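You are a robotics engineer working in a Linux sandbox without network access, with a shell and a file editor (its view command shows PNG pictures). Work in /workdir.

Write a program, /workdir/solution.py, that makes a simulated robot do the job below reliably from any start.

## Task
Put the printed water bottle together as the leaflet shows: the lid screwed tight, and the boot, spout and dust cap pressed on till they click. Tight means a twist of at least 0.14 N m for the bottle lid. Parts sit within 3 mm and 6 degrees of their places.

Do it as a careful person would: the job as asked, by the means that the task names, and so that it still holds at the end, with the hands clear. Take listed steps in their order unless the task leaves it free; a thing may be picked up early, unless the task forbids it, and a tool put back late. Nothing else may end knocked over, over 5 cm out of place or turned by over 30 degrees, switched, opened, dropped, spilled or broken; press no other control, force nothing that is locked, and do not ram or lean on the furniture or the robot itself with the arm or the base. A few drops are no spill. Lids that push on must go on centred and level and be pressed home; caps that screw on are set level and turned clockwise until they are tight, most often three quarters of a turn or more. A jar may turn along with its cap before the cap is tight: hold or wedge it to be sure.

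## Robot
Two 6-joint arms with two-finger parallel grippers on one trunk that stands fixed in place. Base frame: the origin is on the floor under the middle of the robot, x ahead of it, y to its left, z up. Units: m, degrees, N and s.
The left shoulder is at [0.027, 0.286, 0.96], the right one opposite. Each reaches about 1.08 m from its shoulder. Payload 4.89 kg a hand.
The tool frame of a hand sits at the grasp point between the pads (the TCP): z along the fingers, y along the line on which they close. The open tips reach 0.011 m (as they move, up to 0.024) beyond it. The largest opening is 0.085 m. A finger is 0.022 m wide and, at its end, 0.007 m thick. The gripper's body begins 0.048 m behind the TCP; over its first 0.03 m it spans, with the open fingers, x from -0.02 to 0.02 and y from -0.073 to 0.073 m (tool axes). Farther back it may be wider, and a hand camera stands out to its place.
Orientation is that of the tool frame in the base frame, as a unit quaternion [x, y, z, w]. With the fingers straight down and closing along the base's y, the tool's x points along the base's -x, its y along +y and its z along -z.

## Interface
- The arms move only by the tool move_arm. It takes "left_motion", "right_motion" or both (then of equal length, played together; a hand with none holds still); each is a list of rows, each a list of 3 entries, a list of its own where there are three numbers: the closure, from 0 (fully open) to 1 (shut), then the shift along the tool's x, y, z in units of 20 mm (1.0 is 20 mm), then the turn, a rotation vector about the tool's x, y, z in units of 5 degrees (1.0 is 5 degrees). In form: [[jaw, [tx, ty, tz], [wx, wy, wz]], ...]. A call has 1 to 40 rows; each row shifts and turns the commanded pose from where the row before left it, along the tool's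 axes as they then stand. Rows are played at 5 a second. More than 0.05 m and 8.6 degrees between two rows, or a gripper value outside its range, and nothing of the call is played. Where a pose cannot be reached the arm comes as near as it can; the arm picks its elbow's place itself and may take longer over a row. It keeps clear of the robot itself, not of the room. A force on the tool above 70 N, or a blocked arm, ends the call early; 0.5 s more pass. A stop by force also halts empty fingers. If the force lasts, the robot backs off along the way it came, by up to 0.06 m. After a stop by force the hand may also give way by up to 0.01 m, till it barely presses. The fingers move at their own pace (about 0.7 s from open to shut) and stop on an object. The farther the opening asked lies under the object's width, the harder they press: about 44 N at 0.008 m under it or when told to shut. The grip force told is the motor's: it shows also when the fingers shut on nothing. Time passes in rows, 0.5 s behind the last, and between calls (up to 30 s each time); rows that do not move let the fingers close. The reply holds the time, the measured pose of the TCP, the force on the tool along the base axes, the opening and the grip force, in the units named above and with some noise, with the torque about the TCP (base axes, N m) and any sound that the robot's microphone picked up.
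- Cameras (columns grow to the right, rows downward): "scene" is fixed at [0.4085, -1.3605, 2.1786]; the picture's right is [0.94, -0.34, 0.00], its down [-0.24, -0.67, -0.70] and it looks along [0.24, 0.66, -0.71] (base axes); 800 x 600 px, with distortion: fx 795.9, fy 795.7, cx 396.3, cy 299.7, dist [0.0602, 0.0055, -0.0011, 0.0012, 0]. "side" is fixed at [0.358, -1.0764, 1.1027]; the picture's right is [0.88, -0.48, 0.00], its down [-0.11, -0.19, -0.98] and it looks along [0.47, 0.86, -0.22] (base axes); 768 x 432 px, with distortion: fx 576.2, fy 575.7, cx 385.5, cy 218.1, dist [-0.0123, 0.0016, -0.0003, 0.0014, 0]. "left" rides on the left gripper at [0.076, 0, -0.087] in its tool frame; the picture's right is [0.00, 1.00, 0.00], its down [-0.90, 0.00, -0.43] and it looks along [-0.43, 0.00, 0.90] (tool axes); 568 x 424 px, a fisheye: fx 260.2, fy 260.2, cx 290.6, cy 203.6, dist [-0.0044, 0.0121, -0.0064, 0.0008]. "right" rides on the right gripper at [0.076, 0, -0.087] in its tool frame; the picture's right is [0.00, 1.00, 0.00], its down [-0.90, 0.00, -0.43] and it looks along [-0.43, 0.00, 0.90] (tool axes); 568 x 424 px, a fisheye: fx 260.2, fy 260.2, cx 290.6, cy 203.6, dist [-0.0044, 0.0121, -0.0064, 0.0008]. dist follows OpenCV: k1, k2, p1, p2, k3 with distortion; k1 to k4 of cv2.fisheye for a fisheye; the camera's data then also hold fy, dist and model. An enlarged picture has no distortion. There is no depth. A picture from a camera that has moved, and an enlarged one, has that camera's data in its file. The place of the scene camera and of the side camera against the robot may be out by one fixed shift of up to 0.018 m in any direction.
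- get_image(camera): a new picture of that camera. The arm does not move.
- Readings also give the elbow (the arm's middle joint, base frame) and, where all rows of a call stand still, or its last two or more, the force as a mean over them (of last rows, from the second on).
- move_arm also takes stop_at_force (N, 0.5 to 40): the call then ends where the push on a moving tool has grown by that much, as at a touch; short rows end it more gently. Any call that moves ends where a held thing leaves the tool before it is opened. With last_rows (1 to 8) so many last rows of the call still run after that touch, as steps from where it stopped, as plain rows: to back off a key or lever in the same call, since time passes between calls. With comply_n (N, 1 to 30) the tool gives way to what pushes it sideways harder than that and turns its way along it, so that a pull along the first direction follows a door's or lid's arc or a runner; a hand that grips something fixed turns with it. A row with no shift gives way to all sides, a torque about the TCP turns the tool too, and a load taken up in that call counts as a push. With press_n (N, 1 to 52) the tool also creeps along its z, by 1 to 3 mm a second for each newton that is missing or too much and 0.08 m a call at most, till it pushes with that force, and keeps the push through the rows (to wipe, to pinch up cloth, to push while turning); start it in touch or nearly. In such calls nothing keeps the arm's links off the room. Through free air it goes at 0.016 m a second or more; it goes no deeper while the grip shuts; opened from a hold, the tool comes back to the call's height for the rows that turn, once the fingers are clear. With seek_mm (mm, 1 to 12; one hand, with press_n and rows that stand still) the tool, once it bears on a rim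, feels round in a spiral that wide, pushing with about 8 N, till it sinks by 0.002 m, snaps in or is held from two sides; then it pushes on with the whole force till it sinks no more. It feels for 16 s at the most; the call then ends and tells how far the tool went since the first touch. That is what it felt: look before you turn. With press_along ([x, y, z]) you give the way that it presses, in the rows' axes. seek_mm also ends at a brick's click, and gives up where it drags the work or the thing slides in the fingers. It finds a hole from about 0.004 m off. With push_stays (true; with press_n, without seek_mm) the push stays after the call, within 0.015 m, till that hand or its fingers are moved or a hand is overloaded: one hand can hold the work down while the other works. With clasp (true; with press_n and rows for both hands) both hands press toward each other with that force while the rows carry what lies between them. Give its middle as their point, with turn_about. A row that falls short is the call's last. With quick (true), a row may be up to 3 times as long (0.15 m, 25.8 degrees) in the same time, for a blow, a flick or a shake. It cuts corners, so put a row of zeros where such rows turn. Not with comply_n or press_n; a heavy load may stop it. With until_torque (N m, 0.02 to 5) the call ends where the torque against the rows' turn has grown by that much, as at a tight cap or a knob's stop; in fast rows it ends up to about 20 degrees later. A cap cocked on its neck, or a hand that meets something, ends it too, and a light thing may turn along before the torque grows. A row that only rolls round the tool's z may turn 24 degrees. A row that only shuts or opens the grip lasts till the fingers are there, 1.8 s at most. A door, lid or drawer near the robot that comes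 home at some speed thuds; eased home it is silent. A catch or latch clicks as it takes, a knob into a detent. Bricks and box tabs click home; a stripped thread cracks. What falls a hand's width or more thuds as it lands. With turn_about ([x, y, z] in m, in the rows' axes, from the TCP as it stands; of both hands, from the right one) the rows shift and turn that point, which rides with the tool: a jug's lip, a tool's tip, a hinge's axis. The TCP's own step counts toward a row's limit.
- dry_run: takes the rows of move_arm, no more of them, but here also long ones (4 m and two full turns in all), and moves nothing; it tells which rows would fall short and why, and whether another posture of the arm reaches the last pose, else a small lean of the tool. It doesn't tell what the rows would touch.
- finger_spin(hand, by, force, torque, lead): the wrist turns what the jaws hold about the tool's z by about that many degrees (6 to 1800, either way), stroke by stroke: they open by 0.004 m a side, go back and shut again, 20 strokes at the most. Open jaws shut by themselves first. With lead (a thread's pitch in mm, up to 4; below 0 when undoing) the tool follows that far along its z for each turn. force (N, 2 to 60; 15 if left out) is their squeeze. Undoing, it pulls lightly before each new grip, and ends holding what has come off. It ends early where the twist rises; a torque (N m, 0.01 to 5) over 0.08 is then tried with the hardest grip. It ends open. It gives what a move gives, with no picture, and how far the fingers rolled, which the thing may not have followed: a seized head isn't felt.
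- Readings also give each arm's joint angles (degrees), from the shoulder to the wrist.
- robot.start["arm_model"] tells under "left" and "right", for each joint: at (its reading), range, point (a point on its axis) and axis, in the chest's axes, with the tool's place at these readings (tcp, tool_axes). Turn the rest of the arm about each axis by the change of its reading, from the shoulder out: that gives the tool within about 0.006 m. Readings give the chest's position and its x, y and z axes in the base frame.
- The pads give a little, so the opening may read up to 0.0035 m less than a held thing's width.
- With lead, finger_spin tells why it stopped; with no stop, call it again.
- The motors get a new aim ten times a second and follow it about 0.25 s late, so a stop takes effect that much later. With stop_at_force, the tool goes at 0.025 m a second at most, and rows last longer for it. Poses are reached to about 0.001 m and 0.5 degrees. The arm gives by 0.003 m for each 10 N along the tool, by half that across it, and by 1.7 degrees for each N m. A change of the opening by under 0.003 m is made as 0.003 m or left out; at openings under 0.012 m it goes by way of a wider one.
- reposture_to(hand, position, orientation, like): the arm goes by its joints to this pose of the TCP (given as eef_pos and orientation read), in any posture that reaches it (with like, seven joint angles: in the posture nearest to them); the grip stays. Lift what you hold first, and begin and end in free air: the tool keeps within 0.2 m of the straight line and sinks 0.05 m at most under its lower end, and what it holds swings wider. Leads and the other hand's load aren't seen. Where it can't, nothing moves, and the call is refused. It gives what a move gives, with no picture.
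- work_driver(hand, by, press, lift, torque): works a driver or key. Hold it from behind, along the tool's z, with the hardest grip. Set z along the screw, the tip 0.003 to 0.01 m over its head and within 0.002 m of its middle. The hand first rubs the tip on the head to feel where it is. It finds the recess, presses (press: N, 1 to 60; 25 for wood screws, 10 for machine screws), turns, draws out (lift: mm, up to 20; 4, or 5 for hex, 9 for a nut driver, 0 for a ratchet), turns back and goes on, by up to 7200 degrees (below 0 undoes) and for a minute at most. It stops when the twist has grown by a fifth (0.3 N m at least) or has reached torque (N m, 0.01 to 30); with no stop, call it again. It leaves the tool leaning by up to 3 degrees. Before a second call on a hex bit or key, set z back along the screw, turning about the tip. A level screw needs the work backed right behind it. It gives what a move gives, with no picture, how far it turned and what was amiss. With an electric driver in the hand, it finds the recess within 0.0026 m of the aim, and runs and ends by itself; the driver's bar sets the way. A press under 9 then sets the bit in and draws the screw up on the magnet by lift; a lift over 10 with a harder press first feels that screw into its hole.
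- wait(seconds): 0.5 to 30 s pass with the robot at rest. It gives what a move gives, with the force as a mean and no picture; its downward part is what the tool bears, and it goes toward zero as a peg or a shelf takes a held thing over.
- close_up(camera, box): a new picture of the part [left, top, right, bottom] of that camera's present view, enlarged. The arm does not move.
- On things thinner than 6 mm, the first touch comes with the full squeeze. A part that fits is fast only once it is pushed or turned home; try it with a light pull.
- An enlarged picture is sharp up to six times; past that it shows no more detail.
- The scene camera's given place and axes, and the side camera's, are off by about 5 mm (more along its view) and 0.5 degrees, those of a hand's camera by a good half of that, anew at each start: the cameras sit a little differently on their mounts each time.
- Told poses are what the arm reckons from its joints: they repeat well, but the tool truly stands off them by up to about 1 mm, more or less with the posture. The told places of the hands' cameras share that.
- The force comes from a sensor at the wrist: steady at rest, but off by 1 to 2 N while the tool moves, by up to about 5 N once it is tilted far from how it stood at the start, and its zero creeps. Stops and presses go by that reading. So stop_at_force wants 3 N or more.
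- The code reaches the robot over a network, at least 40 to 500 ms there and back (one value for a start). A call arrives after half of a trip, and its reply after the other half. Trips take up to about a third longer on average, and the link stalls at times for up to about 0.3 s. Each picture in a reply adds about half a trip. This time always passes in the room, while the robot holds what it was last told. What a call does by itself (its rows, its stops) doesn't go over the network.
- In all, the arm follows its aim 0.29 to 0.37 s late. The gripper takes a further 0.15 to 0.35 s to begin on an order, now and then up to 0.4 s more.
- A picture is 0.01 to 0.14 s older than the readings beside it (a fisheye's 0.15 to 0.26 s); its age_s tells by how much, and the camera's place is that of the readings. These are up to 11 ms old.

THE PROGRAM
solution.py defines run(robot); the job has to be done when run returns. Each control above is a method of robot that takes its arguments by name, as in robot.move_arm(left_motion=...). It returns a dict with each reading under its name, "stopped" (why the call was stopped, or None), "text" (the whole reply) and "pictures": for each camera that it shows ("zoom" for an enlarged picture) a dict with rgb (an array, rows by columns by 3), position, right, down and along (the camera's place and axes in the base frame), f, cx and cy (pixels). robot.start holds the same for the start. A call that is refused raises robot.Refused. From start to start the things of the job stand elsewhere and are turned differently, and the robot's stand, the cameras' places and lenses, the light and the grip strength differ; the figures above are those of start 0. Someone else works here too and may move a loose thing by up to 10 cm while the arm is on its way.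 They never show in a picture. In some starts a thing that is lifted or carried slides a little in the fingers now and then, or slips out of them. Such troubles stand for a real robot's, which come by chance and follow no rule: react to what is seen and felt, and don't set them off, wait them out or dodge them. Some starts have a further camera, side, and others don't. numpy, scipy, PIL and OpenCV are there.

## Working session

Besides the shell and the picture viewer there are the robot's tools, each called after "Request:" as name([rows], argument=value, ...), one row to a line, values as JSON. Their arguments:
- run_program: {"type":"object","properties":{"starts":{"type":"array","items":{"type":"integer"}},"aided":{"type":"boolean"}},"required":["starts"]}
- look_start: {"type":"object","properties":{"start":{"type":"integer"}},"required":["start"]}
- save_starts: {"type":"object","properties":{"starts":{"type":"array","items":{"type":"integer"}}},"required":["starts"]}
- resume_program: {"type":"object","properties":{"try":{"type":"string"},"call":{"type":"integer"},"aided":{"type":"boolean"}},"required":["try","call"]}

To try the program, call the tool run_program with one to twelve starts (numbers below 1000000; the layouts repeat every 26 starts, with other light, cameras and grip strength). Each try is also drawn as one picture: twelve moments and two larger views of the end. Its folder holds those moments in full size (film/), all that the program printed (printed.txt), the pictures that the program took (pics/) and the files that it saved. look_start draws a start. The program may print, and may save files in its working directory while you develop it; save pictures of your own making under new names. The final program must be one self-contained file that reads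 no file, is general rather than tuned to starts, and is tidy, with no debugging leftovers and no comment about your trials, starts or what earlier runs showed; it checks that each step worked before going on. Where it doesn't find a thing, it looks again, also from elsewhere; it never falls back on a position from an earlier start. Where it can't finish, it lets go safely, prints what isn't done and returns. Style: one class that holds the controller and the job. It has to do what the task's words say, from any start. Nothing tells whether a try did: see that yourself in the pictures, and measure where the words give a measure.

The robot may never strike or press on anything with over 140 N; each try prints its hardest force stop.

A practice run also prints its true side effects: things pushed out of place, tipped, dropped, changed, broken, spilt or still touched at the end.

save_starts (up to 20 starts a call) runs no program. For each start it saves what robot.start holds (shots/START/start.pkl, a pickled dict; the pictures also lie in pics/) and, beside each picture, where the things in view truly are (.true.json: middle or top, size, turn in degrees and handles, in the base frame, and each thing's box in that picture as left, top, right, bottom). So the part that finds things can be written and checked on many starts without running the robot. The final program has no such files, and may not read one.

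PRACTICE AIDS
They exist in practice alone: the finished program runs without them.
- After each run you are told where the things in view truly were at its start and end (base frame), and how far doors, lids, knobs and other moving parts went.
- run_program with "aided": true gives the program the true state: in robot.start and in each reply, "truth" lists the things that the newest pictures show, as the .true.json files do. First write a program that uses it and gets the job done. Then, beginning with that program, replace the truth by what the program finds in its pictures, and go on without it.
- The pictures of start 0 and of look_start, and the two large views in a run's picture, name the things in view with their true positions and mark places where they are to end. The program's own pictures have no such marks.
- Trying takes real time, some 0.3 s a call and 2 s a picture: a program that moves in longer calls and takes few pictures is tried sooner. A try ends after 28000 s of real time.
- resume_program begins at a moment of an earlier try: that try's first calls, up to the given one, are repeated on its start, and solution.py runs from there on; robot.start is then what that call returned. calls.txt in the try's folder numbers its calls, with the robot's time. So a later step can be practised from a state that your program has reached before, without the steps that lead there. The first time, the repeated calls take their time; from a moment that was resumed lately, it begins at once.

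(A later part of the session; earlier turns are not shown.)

```bash
cd /workdir && cat dev/t3.py dev/t4.py build.sh; cat dev/tail.py; ls runs | tail -20; cat src/d_arms.py
```

```text
import sys; sys.path.insert(0,'dev')
from off import *
import io
ALL=BY
class Un(pickle.Unpickler):
    def persistent_load(s,n): return ALL[n]
def state(run,n):
    d=Assembler.__new__(Assembler); vars(d).update(Un(open(glob.glob(f'/workdir/runs/{run}*/state/%03d.pkl'%n)[0],'rb')).load()); d.held=None; return d
if __name__=='__main__':
  for run in ('048_start7','048_start10','048_start3'):
    n=int(sorted(os.listdir(f'runs/{run}/state'))[4][:3]); d=state(run,n); d.doubt=0
    p=d.guesses['boot'][0]; p=pose_of(BOOT,flat(p.middle)+UP*(d.table+BOOT.height),-UP)
    for arm in d.arms:
        d.arm=arm; t=time.time(); g,side=d.plan_grip(p)
        if g is None: print(run,arm.name,None); continue
        pl,ax=tool_pose(g,p.base,p.axis,side); put=d.plan_put(BOOT,g,g.opening,d.put_spots(p))
        print(run,arm.name,mm(p.middle),g.tilt,g.rank,'tool',ax[:,2],put and round(put[0],1),'%.1fs'%(time.time()-t))
import sys; sys.path.insert(0,'dev')
from t3 import *
for run in ('048_start7','048_start3'):
    n=int(sorted(os.listdir(f'runs/{run}/state'))[4][:3]); d=state(run,n); d.doubt=0; d.arm=d.arms[1]
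    p=d.guesses['boot'][0]; p=pose_of(BOOT,flat(p.middle)+UP*(d.table+BOOT.height),-UP); things=d.things(but=BOOT)
    for g in BOOT.grips:
        if g.tilt<100: continue
        body=np.vstack([hand_points(g.opening),hand_points(g.width)]); out=[]
        for side in heading(np.arange(0,360,15)):
            pl,ax=tool_pose(g,p.base,p.axis,side); low=(body@ax[2]).min()+pl[2]-lowest(p)
            way=[inverse(d.arm,pl+s,ax) for s in (STILL,-ax[:,2]*.025,-ax[:,2]*STAND_OFF,UP*STAND_OFF)]
            if all(j is not None for j in way): out.append(np.min([d.gaps(j,body,things) for j in way[:3]],0))
        put=d.plan_put(BOOT,g,g.opening,d.put_spots(p))
        print(run,g.tilt,g.rank,'low %.1f'%(low/MM),len(out),mm(max(out,key=min)) if out else '',put and round(put[0],1))
#!/bin/bash
# build.sh [dev [run call]]
cd /workdir; cat src/[a-e]_*.py > solution.py
[ "$1" = dev ] && cat dev/tail.py >> solution.py
[ -n "$3" ] && python3 -c "
import base64,zlib,glob
print('RESUME=%r'%base64.b64encode(zlib.compress(open(glob.glob('runs/$2*/state/%03d.pkl'%$3)[0],'rb').read())))" >> solution.py
python3 -m pyflakes solution.py 2>/dev/null; python3 -c "import ast;ast.parse(open('solution.py').read())"; wc -l solution.py


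# ================= development only
import time, pickle, os, traceback
np.set_printoptions(suppress=True,linewidth=200,precision=4)
NAMES=dict(zip(['boot','bottle','carry loop','sealing ring','lid','straw','spout','dust cap'],['bottle boot','printed bottle','carry loop','sealing ring','bottle lid','drinking straw','drinking spout','dust cap']))
LOG=open('log.txt','w'); T0=time.time(); TRUTH={}; N=[0]
def log(*a):
    print('%4d c%d'%(time.time()-T0,N[0]),*a,file=LOG); LOG.flush()
def mm(v): return '('+' '.join('%.1f'%(x/MM) for x in v)+')'
def overlay(view,poses,size=284):
    im=view.image; k=size/max(im.shape[:2])
    im=cv2.resize(np.clip(im*np.where(view.open,1.1,.7)[...,None],0,255).astype(np.uint8),None,fx=k,fy=k,interpolation=cv2.INTER_AREA)
    for q in poses:
        e=match(q.part,q.base,q.axis,view,1.2*MM,3*MM)
        for p,r,c,o in zip(project(view,e.points),e.rim,e.clear,e.off):
            ok=c>.4 and abs(o)<.6*MM
            cv2.circle(im,tuple(int(x) for x in ((p+.5)*k-.5)*8),8,((0,255,0) if r else (255,255,0)) if ok else (255,0,0),-1,cv2.LINE_AA,3)
    out=np.zeros((size,size,3),np.uint8); out[:im.shape[0],:im.shape[1]]=im[:size,:size]
    return out
def keep(tag,views,pose):
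    os.makedirs('ov',exist_ok=True)
    name='ov/%03d_%s_%s'%(N[0],tag,pose.part.name.split()[-1])
    cv2.imwrite(name+'.jpg',np.hstack([overlay(v,[pose]) for v in views])[...,::-1])
    slim=[{k:([(t.part.name,t.base,t.axis) for t in x] if k=='things' else x) for k,x in vars(v).items() if k not in('image','logs','maps','open')} for v in views]
    pickle.dump(dict(views=slim,part=pose.part.name,base=pose.base,axis=pose.axis,truth=TRUTH.get(NAMES[pose.part.name])),open(name+'.pkl','wb'))
def err(pose):
    t=TRUTH.get(NAMES[pose.part.name])
    if not t: return ''
    c=np.array(t['centre'])-(heading(t['yaw'])*.0135 if pose.part is LOOP else 0)
    return 'err%s tilt %.1f/%d'%(mm(pose.middle-c),angle(pose.axis,UP),t['tilt'])
class Spy:
    def __init__(s,r): s.r=r; s.start=r.start; s.Refused=r.Refused
    def __getattr__(s,n):
        def call(**k):
            N[0]+=1; r=getattr(s.r,n)(**k)
            for t in r.get('truth') or []: TRUTH[t['name']]=t
            if n=='move_arm':
                o={a:b for a,b in k.items() if 'motion' not in a and a!='press_along'}; h='left' if 'left_motion' in k else 'right'
                if 'press_n' in o or r['stopped'] or r.get('heard'):
                    log('   .',o.get('press_n',''),mm(r[h+'_eef_pos']),'F',r[h+'_contact_force'],'w %.1f'%(r[h+'_width']/MM),(r['stopped'] or '')[:75],r.get('heard') or '')
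            elif n=='finger_spin':
                h=k['hand']; log('   spin',k['by'],mm(r[h+'_eef_pos']),'w %.1f'%(r[h+'_width']/MM),r['stopped'],r.get('heard'),'|',r['text'][-200:].replace('\n',' / '))
            elif r.get('heard'): log('   heard',r['heard'])
            return r
        return call
_fit=fit; FITS=[]
def fit(part,base,axis,views,*a,**k):
    p=_fit(part,base,axis,views,*a,**k); p.used=list(views); FITS.append(p); del FITS[:-2]; return p
_print=print
def print(*a,**k):
    if 'file' not in k: log('!!',*a)
    _print(*a,**k)
ALL={p.name:p for p in (*PARTS,BLOCK,MOUTH)}; NAMES[MOUTH.name]='printed bottle'
class Pk(pickle.Pickler):
    def persistent_id(s,o): return o.name if any(o is p for p in ALL.values()) else None
class Un(pickle.Unpickler):
    def persistent_load(s,n): return ALL[n]
def slim(p): return Rec(**{k:v for k,v in vars(p).items() if k not in('views','used')})
class Dev(Assembler):
    def advance(s):
        if len(s.mounted)>=STOP or N[0]>MOST: raise LookupError('dev stop')
        d={k:v for k,v in vars(s).items() if k not in('robot','state','held','run')}; d['guesses']={k:[slim(p) for p in v] for k,v in s.guesses.items()}; d['N']=N[0]
        os.makedirs('state',exist_ok=True); Pk(open('state/%03d.pkl'%N[0],'wb')).dump(d)
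        log('==',PARTS[len(s.mounted)].name,'clicks',s.clicks,mm(s.foot) if s.foot is not None else ''); super().advance()
    def snap(s,t,r):
        v=super().snap(t,r); v.call=N[0]; v.white=s.arm.white; v.width=float(s.reading('width')); return v
    def survey(s,parts):
        super().survey(parts)
        log('survey',*['%s %s;'%(p.name.split()[-1],'/'.join('%.2f'%q.share for q in s.guesses[p.name])) for p in parts])
        cv2.imwrite('map%03d.png'%N[0],(s.seen*100+s.boards*150).astype(np.uint8))
    def look(s,g,again=True):
        if not again: log('recentre')
        p=super().look(g,again)
        if not again: return p
        q=p or FITS[-1]; keep('look',[corrected(v,q.fix) for v in q.used],q)
        log('look',g.part.name,s.arm.name,'OK' if p else 'NONE',len(q.used),mm(q.middle),'share %.2f'%q.share,err(q),'vs seat '+mm(q.base-s.foot-UP*q.part.seat) if s.on_stack(q) else ''); return p
    def calibrate(s):
        try: super().calibrate()
        finally:
            q=FITS[-1]; keep('calib',[corrected(v,q.fix) for v in q.used],q); log('calib',s.arm.name,mm(s.arm.fix[:3]),np.degrees(q.fix[3:]).round(2),mm(q.base),'share %.2f'%q.share,err(q))
    def plan_grip(s,pose):
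        t=time.time(); g,side=super().plan_grip(pose)
        if g is None: return g,side
        pl,ax=tool_pose(g,pose.base,pose.axis,side); j=inverse(s.arm,pl,ax)
        log('grip tilt',g.tilt,'rank',g.rank,'tool %.0f'%angle(ax[:,2],-UP),'q6 %.0f'%np.degrees(j[5]),'gaps',mm(s.gaps(j,hand_points(g.opening),s.things(but=pose.part)))); return g,side
    def measure_held(s):
        was=s.held; n=N[0]; r=super().measure_held()
        if n==N[0]: return r
        q=s.held if s.held is not was else FITS[-1]; keep('held',q.used,q)
        log('held share %.2f'%q.share,'sunk %.1f'%(r/MM),'off grip',mm(q.base-s.grip.base),'%.1f deg'%angle(q.axis,s.grip.axis),'w %.1f'%(s.reading('width')/MM),err(from_tool(q,*s.pose()))); return r
    def route(s,place,axes,low):
        t=time.time(); a,d,tight=super().route(place,axes,low)
        if s.held and len(a)>12:
            z=[lowest(from_tool(s.held,*p))-s.table for p in a]
            log('carry %d rows'%len(a),'tight' if tight else '','%.1fs'%(time.time()-t),' '.join('%d'%(x/MM) for x in z[::max(1,len(z)//12)]))
        return a,d,tight
    def grasp(s,pose):
        n=FITS[-1]
        try: super().grasp(pose)
        finally:
            a=FITS[-1]
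            if a is not n: keep('stand',a.used,a); log('stand-off share %.2f'%a.share,err(a),'w %.1f'%(s.reading('width')/MM))
    def set_jaws(s,o):
        super().set_jaws(o)
        if o<.015 or 0.04<o<.053: log('   jaws %.1f -> %.1f'%(o/MM,s.reading('width')/MM),mm(s.pose()[0]),s.reading('contact_force'))
    def aim(s):
        was=s.foot
        try: return super().aim()
        finally:
            q=FITS[-1]
            if s.held and q.part is s.held.part.on: keep('aim',q.used,q); log('aim share %.2f'%q.share,'moved',mm(s.foot-was),err(q))
    def lower(s,side):
        r=super().lower(side); log('lower',r,mm(from_tool(s.held,*s.pose()).base-s.foot)); return r
    def lift(s):
        super().lift(); part=s.held.part
        if part.name not in FAULTS: return
        lo,hi=FAULTS.pop(part.name); rng=np.random.default_rng(int(time.time()))
        spot=s.free_spots(part,(2*s.pose()[0]+s.foot)/3,[s.arm],shun=s.foot)[0]
        body=np.vstack([hand_points(.085),skin(s.held)])
        for k in range(300):
            lean=rng.uniform(lo,hi)-k/10; side=heading(s.homeward(spot)+90+rng.uniform(-50,50))
            ax=turn(side*np.radians(lean))@down(s.homeward(spot)+rng.uniform(-90,90))
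            pl=spot-ax@s.held.middle; pl[2]=s.table+.02-(body@ax[2]).min()
            j=inverse(s.arm,pl,ax)
            if j is not None and min(s.gaps(j,body,s.things()))>.012 and pl[2]<s.table+(.2 if part is STRAW else .12): break
        log('FAULT',part.name,'lean %.0f'%lean,mm(pl)); s.travel(pl,ax)
        s.arm.opening=s.grip.opening; h=s.held; s.held=None; s.play([],rest=3); s.held=h; s.note_slip()
    def put_down(s):
        log('put_down'); super().put_down()
    def let_go(s,g):
        if not s.on_stack(g): q=from_tool(s.held,*s.pose()); log('let go lean %.0f drop %.1f'%(angle(q.axis,UP),(lowest(q)-s.table)/MM))
        super().let_go(g)
    def hold_bottle(s):
        try: super().hold_bottle()
        finally: log('hold',s.arm.name,mm(s.pose()[0]-s.foot),'w %.1f'%(s.reading('width')/MM),s.reading('contact_force'))
FAULTS={}; STOP=99; MOST=9999
RESUME=None
def run(robot):
    if RESUME:
        import io,base64,zlib
        d=Dev.__new__(Dev); vars(d).update(Un(io.BytesIO(zlib.decompress(base64.b64decode(RESUME)))).load())
        d.robot,d.state,d.held=Spy(robot),robot.start,None; N[0]=d.N
        d.state=robot.wait(seconds=.5); N[0]+=1
        d.run=lambda:(d.assemble(),d.park(),print('done'))
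    else: d=Dev(Spy(robot))
    try: d.run()
    except Exception: print(traceback.format_exc()[-900:])
    import resource; log('end clock',d.state['clock'],'peak MB',resource.getrusage(resource.RUSAGE_SELF).ru_maxrss//1024)
052_start25
053_start18
054_start1078
054_start1189
054_start1300
054_start1411
054_start1522
054_start301
054_start412
054_start523
054_start634
054_start745
054_start856
054_start967
055_start1078
055_start1189
055_start1522
055_start301
055_start412
055_start856


# ---------------------------------------------------------------- the arms

WIDE = 0.085                                    # the largest opening


def read_arm(start, name):
    """An arm's joints and its camera's mount and lens, from what the robot tells at the start."""
    model, shot = start["arm_model"][name], start["pictures"][name]
    chest, axes = np.array(start["chest position"]), np.array(start["chest axes"])
    used = np.any(model["axis"], 1)
    arm = Rec(name=name, used=used, at=np.radians(model["at"])[used], range=np.radians(model["range"])[used],
              point=chest + np.array(model["point"])[used] @ axes, axis=unit(np.array(model["axis"])[used] @ axes),
              tcp=chest + np.array(model["tcp"]) @ axes,
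              tool=frame(np.array(model["tool_axes"][2]) @ axes, np.array(model["tool_axes"][0]) @ axes),
              opening=WIDE, fix=np.zeros(6), calibrated=False, white=None,
              f=shot["f"], centre=np.array([shot["cx"], shot["cy"]]), size=shot["rgb"].shape[1::-1])
    arm.wrist = arm.point[4] + arm.axis[4] * ((arm.tcp - arm.point[4]) @ arm.axis[4])
    arm.eye = (np.array(shot["position"]) - arm.tcp) @ arm.tool
    arm.mount = arm.tool.T @ frame(shot["along"], np.array(shot["right"]))
    return arm


def forward(arm, joints):
    """The tool's place and axes, and the places of the joints, at these joint angles."""
    axes, shift, places = np.eye(3), STILL, []
    for point, axis, change in zip(arm.point, arm.axis, joints - arm.at):
        places.append(axes @ point + shift)
        axes = axes @ turn(axis * change)
        shift = places[-1] - axes @ point
    return axes @ arm.tcp + shift, axes @ arm.tool, np.array(places)


def inverse(arm, place, axes):
    """Joint angles for a pose, with the elbow up and the wrist as at the start; None if out of reach."""
    point, axis = arm.point, arm.axis
    whole = axes @ arm.tool.T
    wrist = place + whole @ (arm.wrist - arm.tcp)
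    out, was = flat(wrist - point[0]), flat(arm.wrist - point[0])
    aside = was @ axis[1]
    if length(out) < 2 * abs(aside) or abs(unit(np.cross(out, UP)) @ axes[:, 2]) > 0.8:
        return None
    q0 = angle_about(axis[0], unit(was - aside * axis[1]) * np.sqrt(out @ out - aside ** 2) + aside * axis[1], out)
    back = turn(-axis[0] * q0)
    wrist, whole = point[0] + back @ (wrist - point[0]), back @ whole
    second = unit(np.cross(axis[1], whole @ axis[5])) * np.sign(np.cross(axis[1], axis[5]) @ axis[4])
    pitch = angle_about(axis[1], axis[4], second)
    plane = np.eye(3) - np.outer(axis[1], axis[1])
    goal = plane @ (wrist - turn(axis[1] * pitch) @ (arm.wrist - point[3]) - point[1])
    upper, fore = plane @ (point[2] - point[1]), plane @ (point[3] - point[2])
    bend = (goal @ goal - upper @ upper - fore @ fore) / (2 * length(upper) * length(fore))
    if abs(bend) > 1:
        return None
    q2 = np.arccos(bend) - angle_about(axis[1], upper, fore)
    q1 = angle_about(axis[1], upper + turn(axis[1] * q2) @ fore, goal)
    whole = turn(-axis[1] * pitch) @ whole
    q4 = angle_about(axis[4], axis[5], whole @ axis[5])
    q5 = angle_about(axis[5], axis[4], turn(-axis[4] * q4) @ whole @ axis[4])
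    joints = arm.at + [q0, q1, q2 * (axis[2] @ axis[1]), (pitch - q1 - q2) * (axis[3] @ axis[1]), q4, q5]
    middle, half = arm.range.mean(1), np.diff(arm.range)[:, 0] / 2
    joints = (joints - middle + np.pi) % (2 * np.pi) - np.pi + middle
    return joints if np.all(np.abs(joints - middle) < half - np.radians([3, 3, 10, 3, 3, 3])) else None


def rows_between(poses):
    """The shifts and turns, along the tool's own axes, that lead through the poses."""
    return [((b[0] - a[0]) @ a[1], turn_vector(a[1].T @ b[1])) for a, b in zip(poses, poses[1:])]


def joint_path(arm, way, pace):
    """Joint angles that lead from the first of the way through the others, at this share of the full speed."""
    path = list(way[:1])
    for goal in way[1:]:
        count, worst = 0, 1.001
        while worst > 1:
            count = max(count + 1, int(count * worst))
            leg = np.linspace(path[-1], goal, count + 1)
            worst = max(max(length(shift) / 0.044, length(swing) / np.radians(8)) / pace
                        for shift, swing in rows_between([forward(arm, joints) for joints in leg]))
        if worst > 0.01:
            path += list(leg[1:])
    return path[1:]


def box_points(low, high, gap):
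    sides = [np.linspace(a, b, int(abs(b - a) / gap) + 2) for a, b in zip(low, high)]
    return np.stack(np.meshgrid(*sides), -1).reshape(-1, 3) * MM


@lru_cache(None)
def hand_boxes(opening):
    """Points that fill the boxes round a hand at this opening (mm): fingers, palm, camera and wrist."""
    tip, y = tip_reach(opening * MM) / MM, opening / 2
    finger = [box_points((-11, y, tip - 38), (11, y + 7.5, tip), 8),
              box_points((-14, y + 3, tip - 44), (14, y + 15, tip - 6), 10),
              box_points((-20, y + 5, -48), (20, y + 27, tip - 32), 14)]
    return [*finger, *(box * [1, -1, 1] for box in finger), box_points((-20, -73, -80), (20, 73, -48), 16),
            box_points((35, -24, -130), (100, 24, -68), 18), box_points((-45, -45, -200), (38, 45, -78), 24)]


def hand_points(opening):
    return np.vstack(hand_boxes(round(opening / MM)))
```

```bash
cd /workdir && cat src/a_geometry.py src/c_sight.py
```

```text
"""Puts the printed water bottle together, in the order of its leaflet.

Every part is a body of revolution. The hand cameras find it by its colour and measure it by
fitting its outline. A part is gripped upright (after being stood up, if need be), measured in
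the hand, brought over its seat, lowered by touch and then pressed home, or screwed tight while
the other hand holds the bottle. A new look at it tells whether it is in place.
"""
from functools import lru_cache
from types import SimpleNamespace as Rec

import cv2
import numpy as np
from scipy.spatial.transform import Rotation

MM = 0.001
AHEAD, LEFT, UP = np.eye(3)
STILL = np.zeros(3)


# ---------------------------------------------------------------- geometry

def unit(v):
    v = np.asarray(v, float)
    return v / np.maximum(np.linalg.norm(v, axis=-1, keepdims=True), 1e-12)


def length(v):
    return np.linalg.norm(v, axis=-1)


def flat(v):
    return v * np.array([1.0, 1.0, 0.0])


def ramp(x, zero, one):
    return np.clip((x - zero) / (one - zero), 0, 1)


def turn(vector):
    """The matrix of a rotation vector in radians."""
    return cv2.Rodrigues(np.asarray(vector, float))[0]


def turn_vector(matrix):
    return Rotation.from_matrix(matrix).as_rotvec()


def heading(degrees):
    radians = np.radians(degrees)
    return np.stack([np.cos(radians), np.sin(radians), 0 * radians], -1)


def frame(z, x=None):
    """Axes with the given z, and with x as near to the given one as can be."""
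    z = unit(z)
    if x is None:
        x = np.eye(3)[np.argmin(np.abs(z))]
    x = unit(x - z * (x @ z))
    return np.column_stack([x, np.cross(z, x), z])


def down(yaw):
    """The tool's axes with the fingers straight down and the camera toward this heading."""
    return frame(-UP, heading(yaw))


def angle(a, b):
    return np.degrees(np.arccos(np.clip(unit(a) @ unit(b), -1, 1)))


def angle_about(axis, a, b):
    """The turn about the axis, in radians, that takes a to b."""
    return np.arctan2(axis @ np.cross(a, b), a @ b - (axis @ a) * (axis @ b))


def changed(record, **fields):
    return Rec(**{**vars(record), **fields})


# ---------------------------------------------------------------- seeing

MOUNT_PLAY = np.repeat([3 * MM, np.radians(0.3)], 3)


def corrected(view, fix):
    """The view after a small shift and turn of its camera, both along the tool's axes."""
    return changed(view, eye=view.eye + view.tool @ fix[:3], axes=turn(view.tool @ fix[3:]) @ view.axes)


def project(view, points):
    q = (points - view.eye) @ view.axes
    return q[..., :2] / np.maximum(q[..., 2:], MM) * view.f + view.centre


def on_plane(view, pixel, z):
    """Where the ray through a pixel meets the level plane at height z."""
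    ray = view.axes @ np.append((pixel - view.centre) / view.f, 1)
    return view.eye + ray * (z - view.eye[2]) / min(ray[2], -0.05)


def pick(image, pixels, outside=0):
    """The image's values at the nearest pixels."""
    columns, rows = np.moveaxis(np.round(pixels).astype(int), -1, 0)
    inside = (columns >= 0) & (rows >= 0) & (columns < image.shape[1]) & (rows < image.shape[0])
    return np.where(inside, image[rows * inside, columns * inside], outside)


def colour_maps(view, colour):
    """How much each pixel has a colour, and the tint that goes with it. A view keeps only its last maps."""
    if colour not in view.maps:
        logs = np.log(view.image / view.white + 0.04)
        red, green, blue = np.moveaxis(logs, 2, 0)
        tint = np.clip(logs @ np.float32(TINTS.get(colour, STILL)), -1.5, 3)
        view.maps.clear()
        view.maps[colour] = np.dstack([COLOURS[colour](green - red, blue - green), tint]).astype(np.float32)
    return view.maps[colour]


def colour_map(view, colour):
    return colour_maps(view, colour)[..., 0]


def cast(section, eye, rays):
    """The distance along each ray to a body of revolution, all in the body's own frame."""
    (r0, z0), (r1, z1) = section[:-1].T, section[1:].T
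    z1 = np.where(np.abs(z1 - z0) < 1e-6, z0 + 1e-6, z1)
    slope = (r1 - r0) / (z1 - z0)
    rise = rays[:, 2:]
    radius, growth = r0 + slope * (eye[2] - z0), slope * rise
    a = (rays[:, :2] ** 2).sum(1, keepdims=True) - growth ** 2
    b = rays[:, :2] @ eye[:2, None] - radius * growth
    c = eye[:2] @ eye[:2] - radius ** 2
    with np.errstate(invalid="ignore", divide="ignore"):
        root = np.sqrt(b * b - a * c)
        far = np.stack([(-b - root) / a, (-b + root) / a])
        share = (eye[2] + far * rise - z0) / (z1 - z0)
        return np.where((far > 0) & (share >= 0) & (share <= 1), far, np.inf).min((0, 2))


def outline(part, base, axis, view, gap):
    """Points, a gap apart, on the edges that the view shows of a part whose bottom is at base.

    With each comes the direction across the edge, and whether it lies on the silhouette.
    """
    axes, section = frame(axis), part.section
    eye = (view.eye - base) @ axes
    steps = np.diff(section, axis=0)
    normals = unit(steps[:, ::-1] * [1, -1])
    away, bearing = max(np.hypot(*eye[:2]), 1e-6), np.arctan2(eye[1], eye[0])
    found = []
    for corner, step, before, after in zip(section, steps, np.roll(normals, 1, 0), normals):
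        radius, z = corner
        if radius > 0:
            phi = np.linspace(0, 2 * np.pi, int(2 * np.pi * radius / gap) + 4, endpoint=False)
            sight = np.column_stack([away * np.cos(phi - bearing) - radius, np.full(len(phi), eye[2] - z)])
            facing = (sight @ before > 0).astype(int) + (sight @ after > 0)
            convex = before[0] * after[1] > before[1] * after[0]
            found += [(p, *corner, *(before + after), 0, 0, 1)
                      for p in phi[((facing == 1) & convex) | ((facing == 2) & (before @ after < 0.6))]]
        if after[0] > 0.05:
            cosine = (radius - after[1] / after[0] * (eye[2] - z)) / away
            count = min(int(length(step) / gap + 0.5), 28) * (abs(cosine) < 1)
            found += [(bearing + side * np.arccos(cosine), *(corner + step * (i + 0.5) / count), *after, *step, 0)
                      for i in range(count) for side in (-1, 1)]
    found = np.array(found)
    radial = heading(np.degrees(found[:, 0]))
    points, out, along = (radial * found[:, [i]] + UP * found[:, [i + 1]] for i in (1, 3, 5))
    sight = points + 0.05 * MM * unit(out) - eye
    across = unit(np.cross(along + np.cross(UP, radial) * found[:, [7]], sight))
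    across *= np.where((across * out).sum(1, keepdims=True) < 0, -1, 1)
    seen = cast(section, eye, unit(sight)) > length(sight) - 0.3 * MM
    points, across = points[seen], across[seen]
    rim = np.isinf(cast(section, eye, unit(points + 0.25 * MM * across - eye)))
    return Rec(points=base + points @ axes.T, across=across @ axes.T, rim=rim, height=points[:, 2])


def hidden(points, view, thing):
    axes, sight = frame(thing.axis), points - view.eye
    return cast(thing.part.section, (view.eye - thing.base) @ axes, unit(sight) @ axes) < length(sight) - MM


def match(part, base, axis, view, reach, gap):
    """Looks for the edge in the picture that belongs to each point of a part's outline.

    Gives the points, the directions across their edges, how far off the edges lie that way
    (within reach, in m), how clear they are, from 0 to 1, and how much each of them counts.
    """
    line = outline(part, base, axis, view, gap)
    pixels = project(view, line.points)
    keep = pick(view.open, pixels, False)
    if part is STRAW and axis[2] > 0.9:                 # a straw that stands is stuck in something
        keep &= line.height > BLOCK.height
    for thing in view.things:
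        if thing.part is not part:
            keep &= ~hidden(line.points, view, thing)
    line, pixels = Rec(**{name: values[keep] for name, values in vars(line).items()}), pixels[keep]
    points, across, rim = line.points, line.across, line.rim
    tip = max(1, part.height / part.radius / 3)         # the few points on a slender part's end count more
    weight = np.where(rim, 1, 0.5) * np.where(line.height < MM, tip, 1)
    if not len(points):
        return changed(line, off=np.zeros(0), clear=np.zeros(0), weight=weight)
    pixel = length(base + axis * part.height / 2 - view.eye) / view.f
    step = max(pixel, reach / 24)
    count = max(2, int(reach / step + 0.5))
    stride = (project(view, points + step * across) - pixels)[:, None]
    places = pixels[:, None] + np.arange(-count - 4, count + 5)[:, None] * stride
    aside = unit(stride[..., ::-1] * [1, -1]) * np.clip(gap / pixel / 3, 1, 4)
    places = np.concatenate([places - aside, places, places + aside]).astype(np.float32)

    def strips(image):
        values = cv2.remap(image, places[..., 0], places[..., 1], cv2.INTER_LINEAR, borderMode=cv2.BORDER_REPLICATE)
        return values.reshape(3, len(points), places.shape[1], -1).mean(0)

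    light, tone = strips(view.image), strips(colour_maps(view, part.colour))
    slope = length(light[:, 5:-3] - light[:, 3:-5]) / (length(light[:, 4:-4]) + 30)
    drop = np.clip((tone[:, :-8] + tone[:, 2:-6] - tone[:, 6:-2] - tone[:, 8:]).max(2) / 1.2, 0, 1)
    by_colour = rim & ((line.height < 0.1) | (part is not BOTTLE))
    clear = ramp(slope, 0.015, 0.07) * np.where(by_colour[:, None], drop, 1)
    left, middle, right = slope[:, :-2], slope[:, 1:-1], slope[:, 2:]
    peak = (left - right) / np.minimum(2 * (left + right) - 4 * middle, -1e-6)
    spots = np.arange(1 - count, count) + np.clip(peak, -0.5, 0.5)
    clear = clear[:, 1:-1] * ((middle >= left) & (middle >= right))
    best = np.arange(len(points)), np.argmax(clear * (1 + middle) * np.exp(-(spots / count) ** 2), 1)
    return changed(line, off=spots[best] * step, clear=clear[best], weight=weight)


def solve(rows, offs, weights, stiffness, drift, scale):
    """The robust least-squares step for rows @ step = offs, on springs that have drifted so far."""
    step = np.zeros(len(stiffness))
    for soft in (4 * scale, 2 * scale, scale, scale):
        weighed = rows.T * weights / (1 + ((rows @ step - offs) / soft) ** 2) ** 2
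        step = np.linalg.solve(weighed @ rows + np.diag(stiffness), weighed @ offs - stiffness * drift)
    return step


def fit(part, base, axis, views, reaches, gap=2 * MM, give=(0.02, 0.02, 0.02, 30), loose=False):
    """Moves a part till its outline lies on the edges in the views.

    The reaches (mm) are those of the successive searches. Springs hold the part near the pose given:
    give is how far it may be expected to move along x, y and z (m) and to tilt (degrees). With loose,
    the error of the camera's mount is fitted too.
    """
    axes, first = frame(axis), base + axis * part.height / 2
    middle, drift = first, np.zeros(11)
    spread = np.array([*give[:3], *np.radians([give[3]] * 2), *(MOUNT_PLAY * (1 if loose else 1e-3))])
    for reach in np.array(reaches) * MM:
        found = []
        for view in (corrected(view, drift[5:]) for view in views):
            edges = match(part, middle - axis * part.height / 2, axis, view, reach, gap)
            rows = np.hstack([edges.across, np.cross(edges.points - middle, edges.across) @ axes[:, :2],
                              -edges.across @ view.tool, np.cross(view.eye - edges.points, edges.across) @ view.tool])
            found.append((rows, edges.rim, edges.off, edges.clear, edges.weight))
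        rows, rim, off, clear, weight = map(np.concatenate, zip(*found))
        weights = clear * weight * np.where(rim | (reach < 2.6 * MM), 1, 0.1)
        drift = drift + solve(rows, off, weights, (0.4 * reach / spread) ** 2, drift, reach / 4)
        middle, axis = first + drift[:3], turn(axes[:, :2] @ drift[3:5]) @ axes[:, 2]
    hit = clear * (np.abs(off) < 0.5 * reach)
    return Rec(part=part, base=middle - axis * part.height / 2, axis=axis, middle=middle, fix=drift[5:],
               share=hit[rim].sum() / (rim.sum() + 5), score=((hit - 0.45) * weight).sum() * gap)


def best_of(poses):
    return max(poses, key=lambda pose: pose.score)


def refine(pose, views, loose):
    """The exact pose near a rough one. Where the outline fits badly, it is tried from poses round about."""
    def fitted(base, axis, tilt=30):
        return fit(pose.part, base, axis, views, (8, 5, 3, 2, 1.5, 1.2), 1.5 * MM, (0.02, 0.02, 0.02, tilt), loose)

    best = fitted(pose.base, pose.axis)
    if 2 < angle(best.axis, UP) < 45:
        level = best.middle - UP * pose.part.height / 2
        best = best_of([best, fitted(best.base, UP), fitted(level, UP), fitted(level, UP, 0.05)])
    for shift in np.vstack([np.eye(3), -np.eye(3)]) * 8 * MM:
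        if 0.2 < best.share < 0.65:
            best = best_of([best, fitted(best.base + shift, UP if angle(best.axis, UP) < 8 else best.axis)])
    return best


def fit_in_hand(held, grip, view):
    """The pose of a held part, from a view in the tool's frame. It may have swung on the pads, or sunk between them."""
    part, give, reaches = held.part, (3 * MM, MM, 2 * MM), (10, 7, 5, 3, 2, 1.5, 1)
    if part is STRAW and grip.tilt:                     # from its side, a thin tube hardly shows how far away it is
        return fit(part, held.base, held.axis, [view], reaches, 1.5 * MM, (3 * MM, MM, 0.05 * MM, 0.05))
    starts = [(held.base, held.axis)] + [(grip.base - view.tool[2] * sunk, grip.axis) for sunk in (0.013, 0.026)]
    starts += [(grip.pivot + swing @ (grip.base - grip.pivot), swing @ grip.axis)
               for swing in (turn(LEFT * np.radians(degrees)) for degrees in (6, -6, 14, -14, 24, -24))]
    poses = [fit(part, *start, [view], reaches, 1.5 * MM, (*give, 6)) for start in starts]
    poses += [fit(part, grip.base, grip.axis, [view], (3, 2, 1.5, 1), 1.5 * MM, (*give, tilt)) for tilt in (0.3, 6)]
    return max(poses, key=lambda pose: pose.score - 3 * MM * min(angle(pose.axis, grip.axis), 8)
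               - 2 * length(pose.middle - held.middle))


def patches(part, views, table):
    """Patches of a part's colour and of about its size, the likeliest first, as (view, pixel, place)."""
    found, slack = [], np.log(8 if part is BOTTLE else 3.5)
    for view in views:
        mask = (colour_map(view, part.colour) > 0.5) & view.open
        mask = cv2.morphologyEx(mask.astype(np.uint8), cv2.MORPH_CLOSE, np.ones((5, 5)))
        _, _, stats, pixels = cv2.connectedComponentsWithStats(mask)
        for area, pixel in zip(stats[1:, cv2.CC_STAT_AREA], pixels[1:]):
            place = on_plane(view, pixel, table + 0.008 + part.height / 2)
            misfit = abs(np.log(area * (length(place - view.eye) / view.f) ** 2 / part.patch))
            if misfit < slack:
                found.append((misfit + angle(place - view.eye, -UP) / 40, view, pixel, place))
    return [entry[1:] for entry in sorted(found, key=lambda entry: entry[0])]


def identify(part, view, pixel, views, table):
    """The pose of a part that best explains the patch at this pixel of a view."""
    lying = 16 if part.height > 0.1 else 8
    axes = [UP, *heading(np.arange(lying) * 360 / lying)]
    if part in (BOOT, LID, SPOUT, CAP):
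        axes += [-UP, *unit(UP + 0.4 * heading(np.arange(4) * 90))]
    size, tries = max(part.radius, part.height / 3) / MM, []
    for axis in axes:
        middle = on_plane(view, pixel, table + 0.006 + half_height(part, axis))
        tries.append(fit(part, middle - axis * part.height / 2, axis, views, (0.7 * size, 0.5 * size, 8, 5, 3), 5 * MM,
                         give=(0.05, 0.05, 0.01, 25)))
    tries.sort(key=lambda pose: -pose.score)
    return best_of(fit(part, pose.base, pose.axis, views, (5, 3, 2, 2)) for pose in tries[:4])


def candidates(part, views, level, most):
    """Poses at which the views may show a part that rests at about this level, the likeliest first."""
    places, poses = [], []
    for view, pixel, place in patches(part, views, level):
        if len(places) < most and all(length(place - other) > 0.035 for other in places):
            places.append(place)
            near = [other for other in views if other.hand == view.hand and pick(other.open, project(other, place))]
            near.sort(key=lambda other: length(other.eye - place))
            pose = identify(part, view, pixel, near[:2] or [view], level)
            pose.share *= 1 - 0.5 * ramp(abs(lowest(pose) - level - BOARD), 0.014, 0.028)
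            poses.append(pose)
    return sorted(poses, key=lambda pose: -pose.share)


def eye_heading(loop, views):
    """The direction in which the eye of the carry loop stands out."""
    around = heading(np.arange(0, 360, 5)) @ frame(loop.axis).T
    points = loop.middle + around[:, None] * EYE_OUT + around[::4] * EYE_RADIUS
    return around[np.argmax(sum(pick(colour_map(view, LOOP.colour), project(view, points)).sum(1) for view in views))]
```

```bash
cd /workdir && ls runs/055_start1522/state; grep -n "" runs/055_start1522/log.txt | sed -n '60,130p' | cut -c1-200
```

```text
000.pkl
026.pkl
040.pkl
044.pkl
060.pkl
096.pkl
114.pkl
130.pkl
156.pkl
160.pkl
176.pkl
203.pkl
207.pkl
226.pkl
240.pkl
249.pkl
258.pkl
267.pkl
276.pkl
284.pkl
292.pkl
300.pkl
308.pkl
316.pkl
324.pkl
332.pkl
340.pkl
348.pkl
357.pkl
366.pkl
375.pkl
384.pkl
392.pkl
400.pkl
408.pkl
416.pkl
60: 411 c164 look carry loop left OK 2 (914.6 71.0 757.8) share 0.90 err(-0.6 0.5 -2.2) tilt 0.5/0 
61: 411 c164 grip tilt -8 rank 1 tool 8 q6 -63 gaps (11.0 69.0)
62: 423 c169    jaws 51.5 -> 56.7 (913.5 71.5 776.5) [ 1.8  0.3 -0.6]
63: 423 c169 stand-off share 0.88 err(0.1 -0.0 -2.1) tilt 0.1/0 w 56.7
64: 427 c171 held share 0.83 sunk -1.4 off grip (-0.1 -0.9 -1.4) 0.5 deg w 56.7 err(-0.4 -0.4 -0.9) tilt 0.3/0
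65: 427 c171 put_down
66: 427 c171 carry 23 rows  0.2s 35 35 35 35 35 35 36 36 36 36 36 36 36 36 36 36 36 36 35 25 25 25 25
67: 438 c174    .  (785.6 167.4 760.5) F [1.4, 0.3, 0.0] w 56.7 stopped in row 9 (left hand): the force on the tool changed by as much as w 
68: 438 c174 let go lean 0 drop -0.4
69: 441 c176 == carry loop clicks 1 (745.7 -0.7 739.5)
70: 447 c180 look carry loop left OK 2 (786.4 167.1 742.7) share 0.76 err(-1.4 0.6 -1.3) tilt 0.0/0 
71: 447 c180 grip tilt 0 rank 0 tool 0 q6 -36 gaps (4.0 48.6)
72: 460 c185    jaws 51.5 -> 56.7 (787.1 166.0 759.9) [ 0.5  0.7 -1.3]
73: 460 c185 stand-off share 0.72 err(-0.0 1.0 -1.4) tilt 0.4/0 w 56.7
74: 464 c187 held share 0.79 sunk 0.2 off grip (0.2 -0.6 0.2) 0.2 deg w 56.7 err(-0.5 0.0 -0.9) tilt 0.2/0
75: 464 c187 carry 24 rows  0.2s 25 25 49 73 85 113 141 156 156 156 155 155
76: 477 c190 carry 24 rows  0.2s 145 145 145 145 150 150 150 150 150 150 155 155
77: 489 c194 held share 0.81 sunk -0.3 off grip (0.8 -0.5 -0.3) 0.3 deg w 56.3 err(0.0 0.3 -1.6) tilt 0.2/0
78: 492 c195 aim share 0.95 moved (-0.0 -0.8 0.0) err(-1.3 -0.5 -0.5) tilt 0.0/0
79: 506 c200    .  (746.6 -1.3 863.9) F [1.1, 0.2, -0.2] w 56.3 stopped in row 17 (left hand): the force on the tool changed by as much as  
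80: 509 c201    .  (746.6 -1.7 863.9) F [1.0, 0.3, -0.1] w 56.3 stopped in row 2 (left hand): the force on the tool changed by as much as w 
81: 509 c201 lower True (0.2 -0.6 103.3)
82: 512 c203 == carry loop clicks 1 (745.7 -1.5 739.5)
83: 519 c207 look carry loop left OK 2 (745.7 -1.4 847.7) share 0.70 err(-0.9 0.0 -0.3) tilt 0.3/0 vs seat (-0.0 0.1 0.1)
84: 519 c207 == sealing ring clicks 1 (745.7 -1.4 739.5)
85: 527 c211 look sealing ring left OK 2 (915.3 247.4 758.5) share 0.99 err(-1.7 0.4 0.5) tilt 1.7/0 
86: 527 c211 grip tilt 0 rank 0 tool 0 q6 4 gaps (9.7 20.0)
87: 538 c216    jaws 0.0 -> 5.9 (914.9 223.7 781.1) [ 0.   0.  -0.1]
88: 538 c216 stand-off share 0.97 err(-0.9 0.2 -0.9) tilt 0.5/0 w 5.9
89: 542 c218 held share 0.89 sunk 0.6 off grip (0.4 0.0 0.6) 0.1 deg w 5.9 err(-0.7 0.1 -1.0) tilt 0.3/0
90: 543 c218 carry 30 rows  0.5s 35 35 35 35 35 45 52 62 78 104 130 140 147 155 155
91: 557 c221 carry 24 rows  0.2s 145 145 145 145 150 150 150 150 150 155 155 155
92: 563 c222    .  (757.0 -41.8 915.8) F [0.8, 0.8, -0.8] w 0.0 stopped in row 18 (left hand): the held thing left the tool; the commanded  thud
93: 563 c222 !! the sealing ring slipped out of the fingers; trying again
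94: 570 c226 look bottle left OK 2 (745.8 -0.7 804.9) share 0.75 err(-1.2 0.3 -1.1) tilt 0.4/0 vs seat (-0.2 0.9 -0.4)
95: 570 c226 == sealing ring clicks 1 (745.8 -0.7 739.5)
96: 582 c231 look sealing ring right NONE 2 (773.0 -24.4 742.1) share 0.00 err(-257.0 147.6 -24.9) tilt 0.0/90 
97: 591 c236 look sealing ring right OK 2 (1030.0 -174.0 766.3) share 0.99 err(-0.0 -2.0 -0.7) tilt 90.2/90 
98: 591 c236 !! there was no room for the fingers at the sealing ring; trying again
99: 601 c240 look bottle right OK 2 (747.2 -2.9 805.0) share 0.66 err(0.2 -1.9 -1.0) tilt 0.4/0 vs seat (1.3 -2.6 -0.4)
100: 601 c240 == sealing ring clicks 1 (747.2 -2.9 739.5)
101: 610 c244 look sealing ring right OK 2 (1030.2 -173.9 765.8) share 0.99 err(0.2 -1.9 -1.2) tilt 90.2/90 
102: 610 c244 !! there was no room for the fingers at the sealing ring; trying again
103: 623 c249 look bottle left OK 2 (745.4 -0.6 805.0) share 0.70 err(-1.6 0.4 -1.0) tilt 0.4/0 vs seat (-2.1 2.5 -0.4)
104: 623 c249 == sealing ring clicks 1 (745.4 -0.6 739.5)
105: 637 c254 look sealing ring right OK 2 (1030.3 -174.0 765.8) share 0.99 err(0.3 -2.0 -1.2) tilt 90.2/90 
106: 637 c254 !! there was no room for the fingers at the sealing ring; trying again
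107: 645 c258 look bottle right OK 2 (747.2 -3.0 804.9) share 0.66 err(0.2 -2.0 -1.1) tilt 0.4/0 vs seat (1.8 -2.8 -0.5)
108: 645 c258 == sealing ring clicks 1 (747.2 -3.0 739.5)
109: 654 c262 look sealing ring right OK 2 (1030.2 -174.0 765.8) share 0.99 err(0.2 -2.0 -1.2) tilt 90.2/90 
110: 654 c262 !! there was no room for the fingers at the sealing ring; trying again
111: 667 c267 look bottle left OK 2 (745.8 -0.9 804.5) share 0.69 err(-1.2 0.1 -1.5) tilt 0.5/0 vs seat (-1.9 2.2 -0.9)
112: 667 c267 == sealing ring clicks 1 (745.8 -0.9 739.5)
113: 681 c272 look sealing ring right OK 2 (1029.9 -174.2 766.4) share 0.98 err(-0.1 -2.2 -0.6) tilt 90.1/90 
114: 681 c272 !! there was no room for the fingers at the sealing ring; trying again
115: 690 c276 look bottle right OK 2 (747.1 -2.9 805.4) share 0.67 err(0.1 -1.9 -0.6) tilt 0.4/0 vs seat (1.3 -2.3 -0.0)
116: 690 c276 == sealing ring clicks 1 (747.1 -2.9 739.5)
117: 700 c280 look sealing ring right OK 2 (1030.5 -173.8 765.5) share 0.99 err(0.5 -1.8 -1.5) tilt 90.2/90 
118: 700 c280 !! there was no room for the fingers at the sealing ring; trying again
119: 711 c284 look bottle right OK 2 (747.1 -3.0 805.5) share 0.74 err(0.1 -2.0 -0.5) tilt 0.3/0 vs seat (-0.0 -0.4 0.1)
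120: 711 c284 == sealing ring clicks 1 (747.1 -3.0 739.5)
121: 721 c288 look sealing ring right OK 2 (1030.4 -174.0 765.6) share 0.99 err(0.4 -2.0 -1.4) tilt 90.2/90 
122: 721 c288 !! there was no room for the fingers at the sealing ring; trying again
123: 732 c292 look bottle right OK 2 (747.1 -2.9 805.3) share 0.77 err(0.1 -1.9 -0.7) tilt 0.0/0 vs seat (0.0 0.0 -0.1)
124: 732 c292 == sealing ring clicks 1 (747.1 -2.9 739.5)
125: 740 c296 look sealing ring right OK 2 (1030.9 -173.7 764.5) share 0.99 err(0.9 -1.7 -2.5) tilt 90.3/90 
126: 741 c296 !! there was no room for the fingers at the sealing ring; trying again
127: 750 c300 look bottle right OK 2 (747.1 -3.0 805.0) share 0.73 err(0.1 -2.0 -1.0) tilt 0.3/0 vs seat (-0.1 -0.4 -0.4)
128: 750 c300 == sealing ring clicks 1 (747.1 -3.0 739.5)
129: 760 c304 look sealing ring right OK 2 (1030.6 -173.8 765.4) share 0.99 err(0.6 -1.8 -1.6) tilt 90.3/90 
130: 760 c304 !! there was no room for the fingers at the sealing ring; trying again
```

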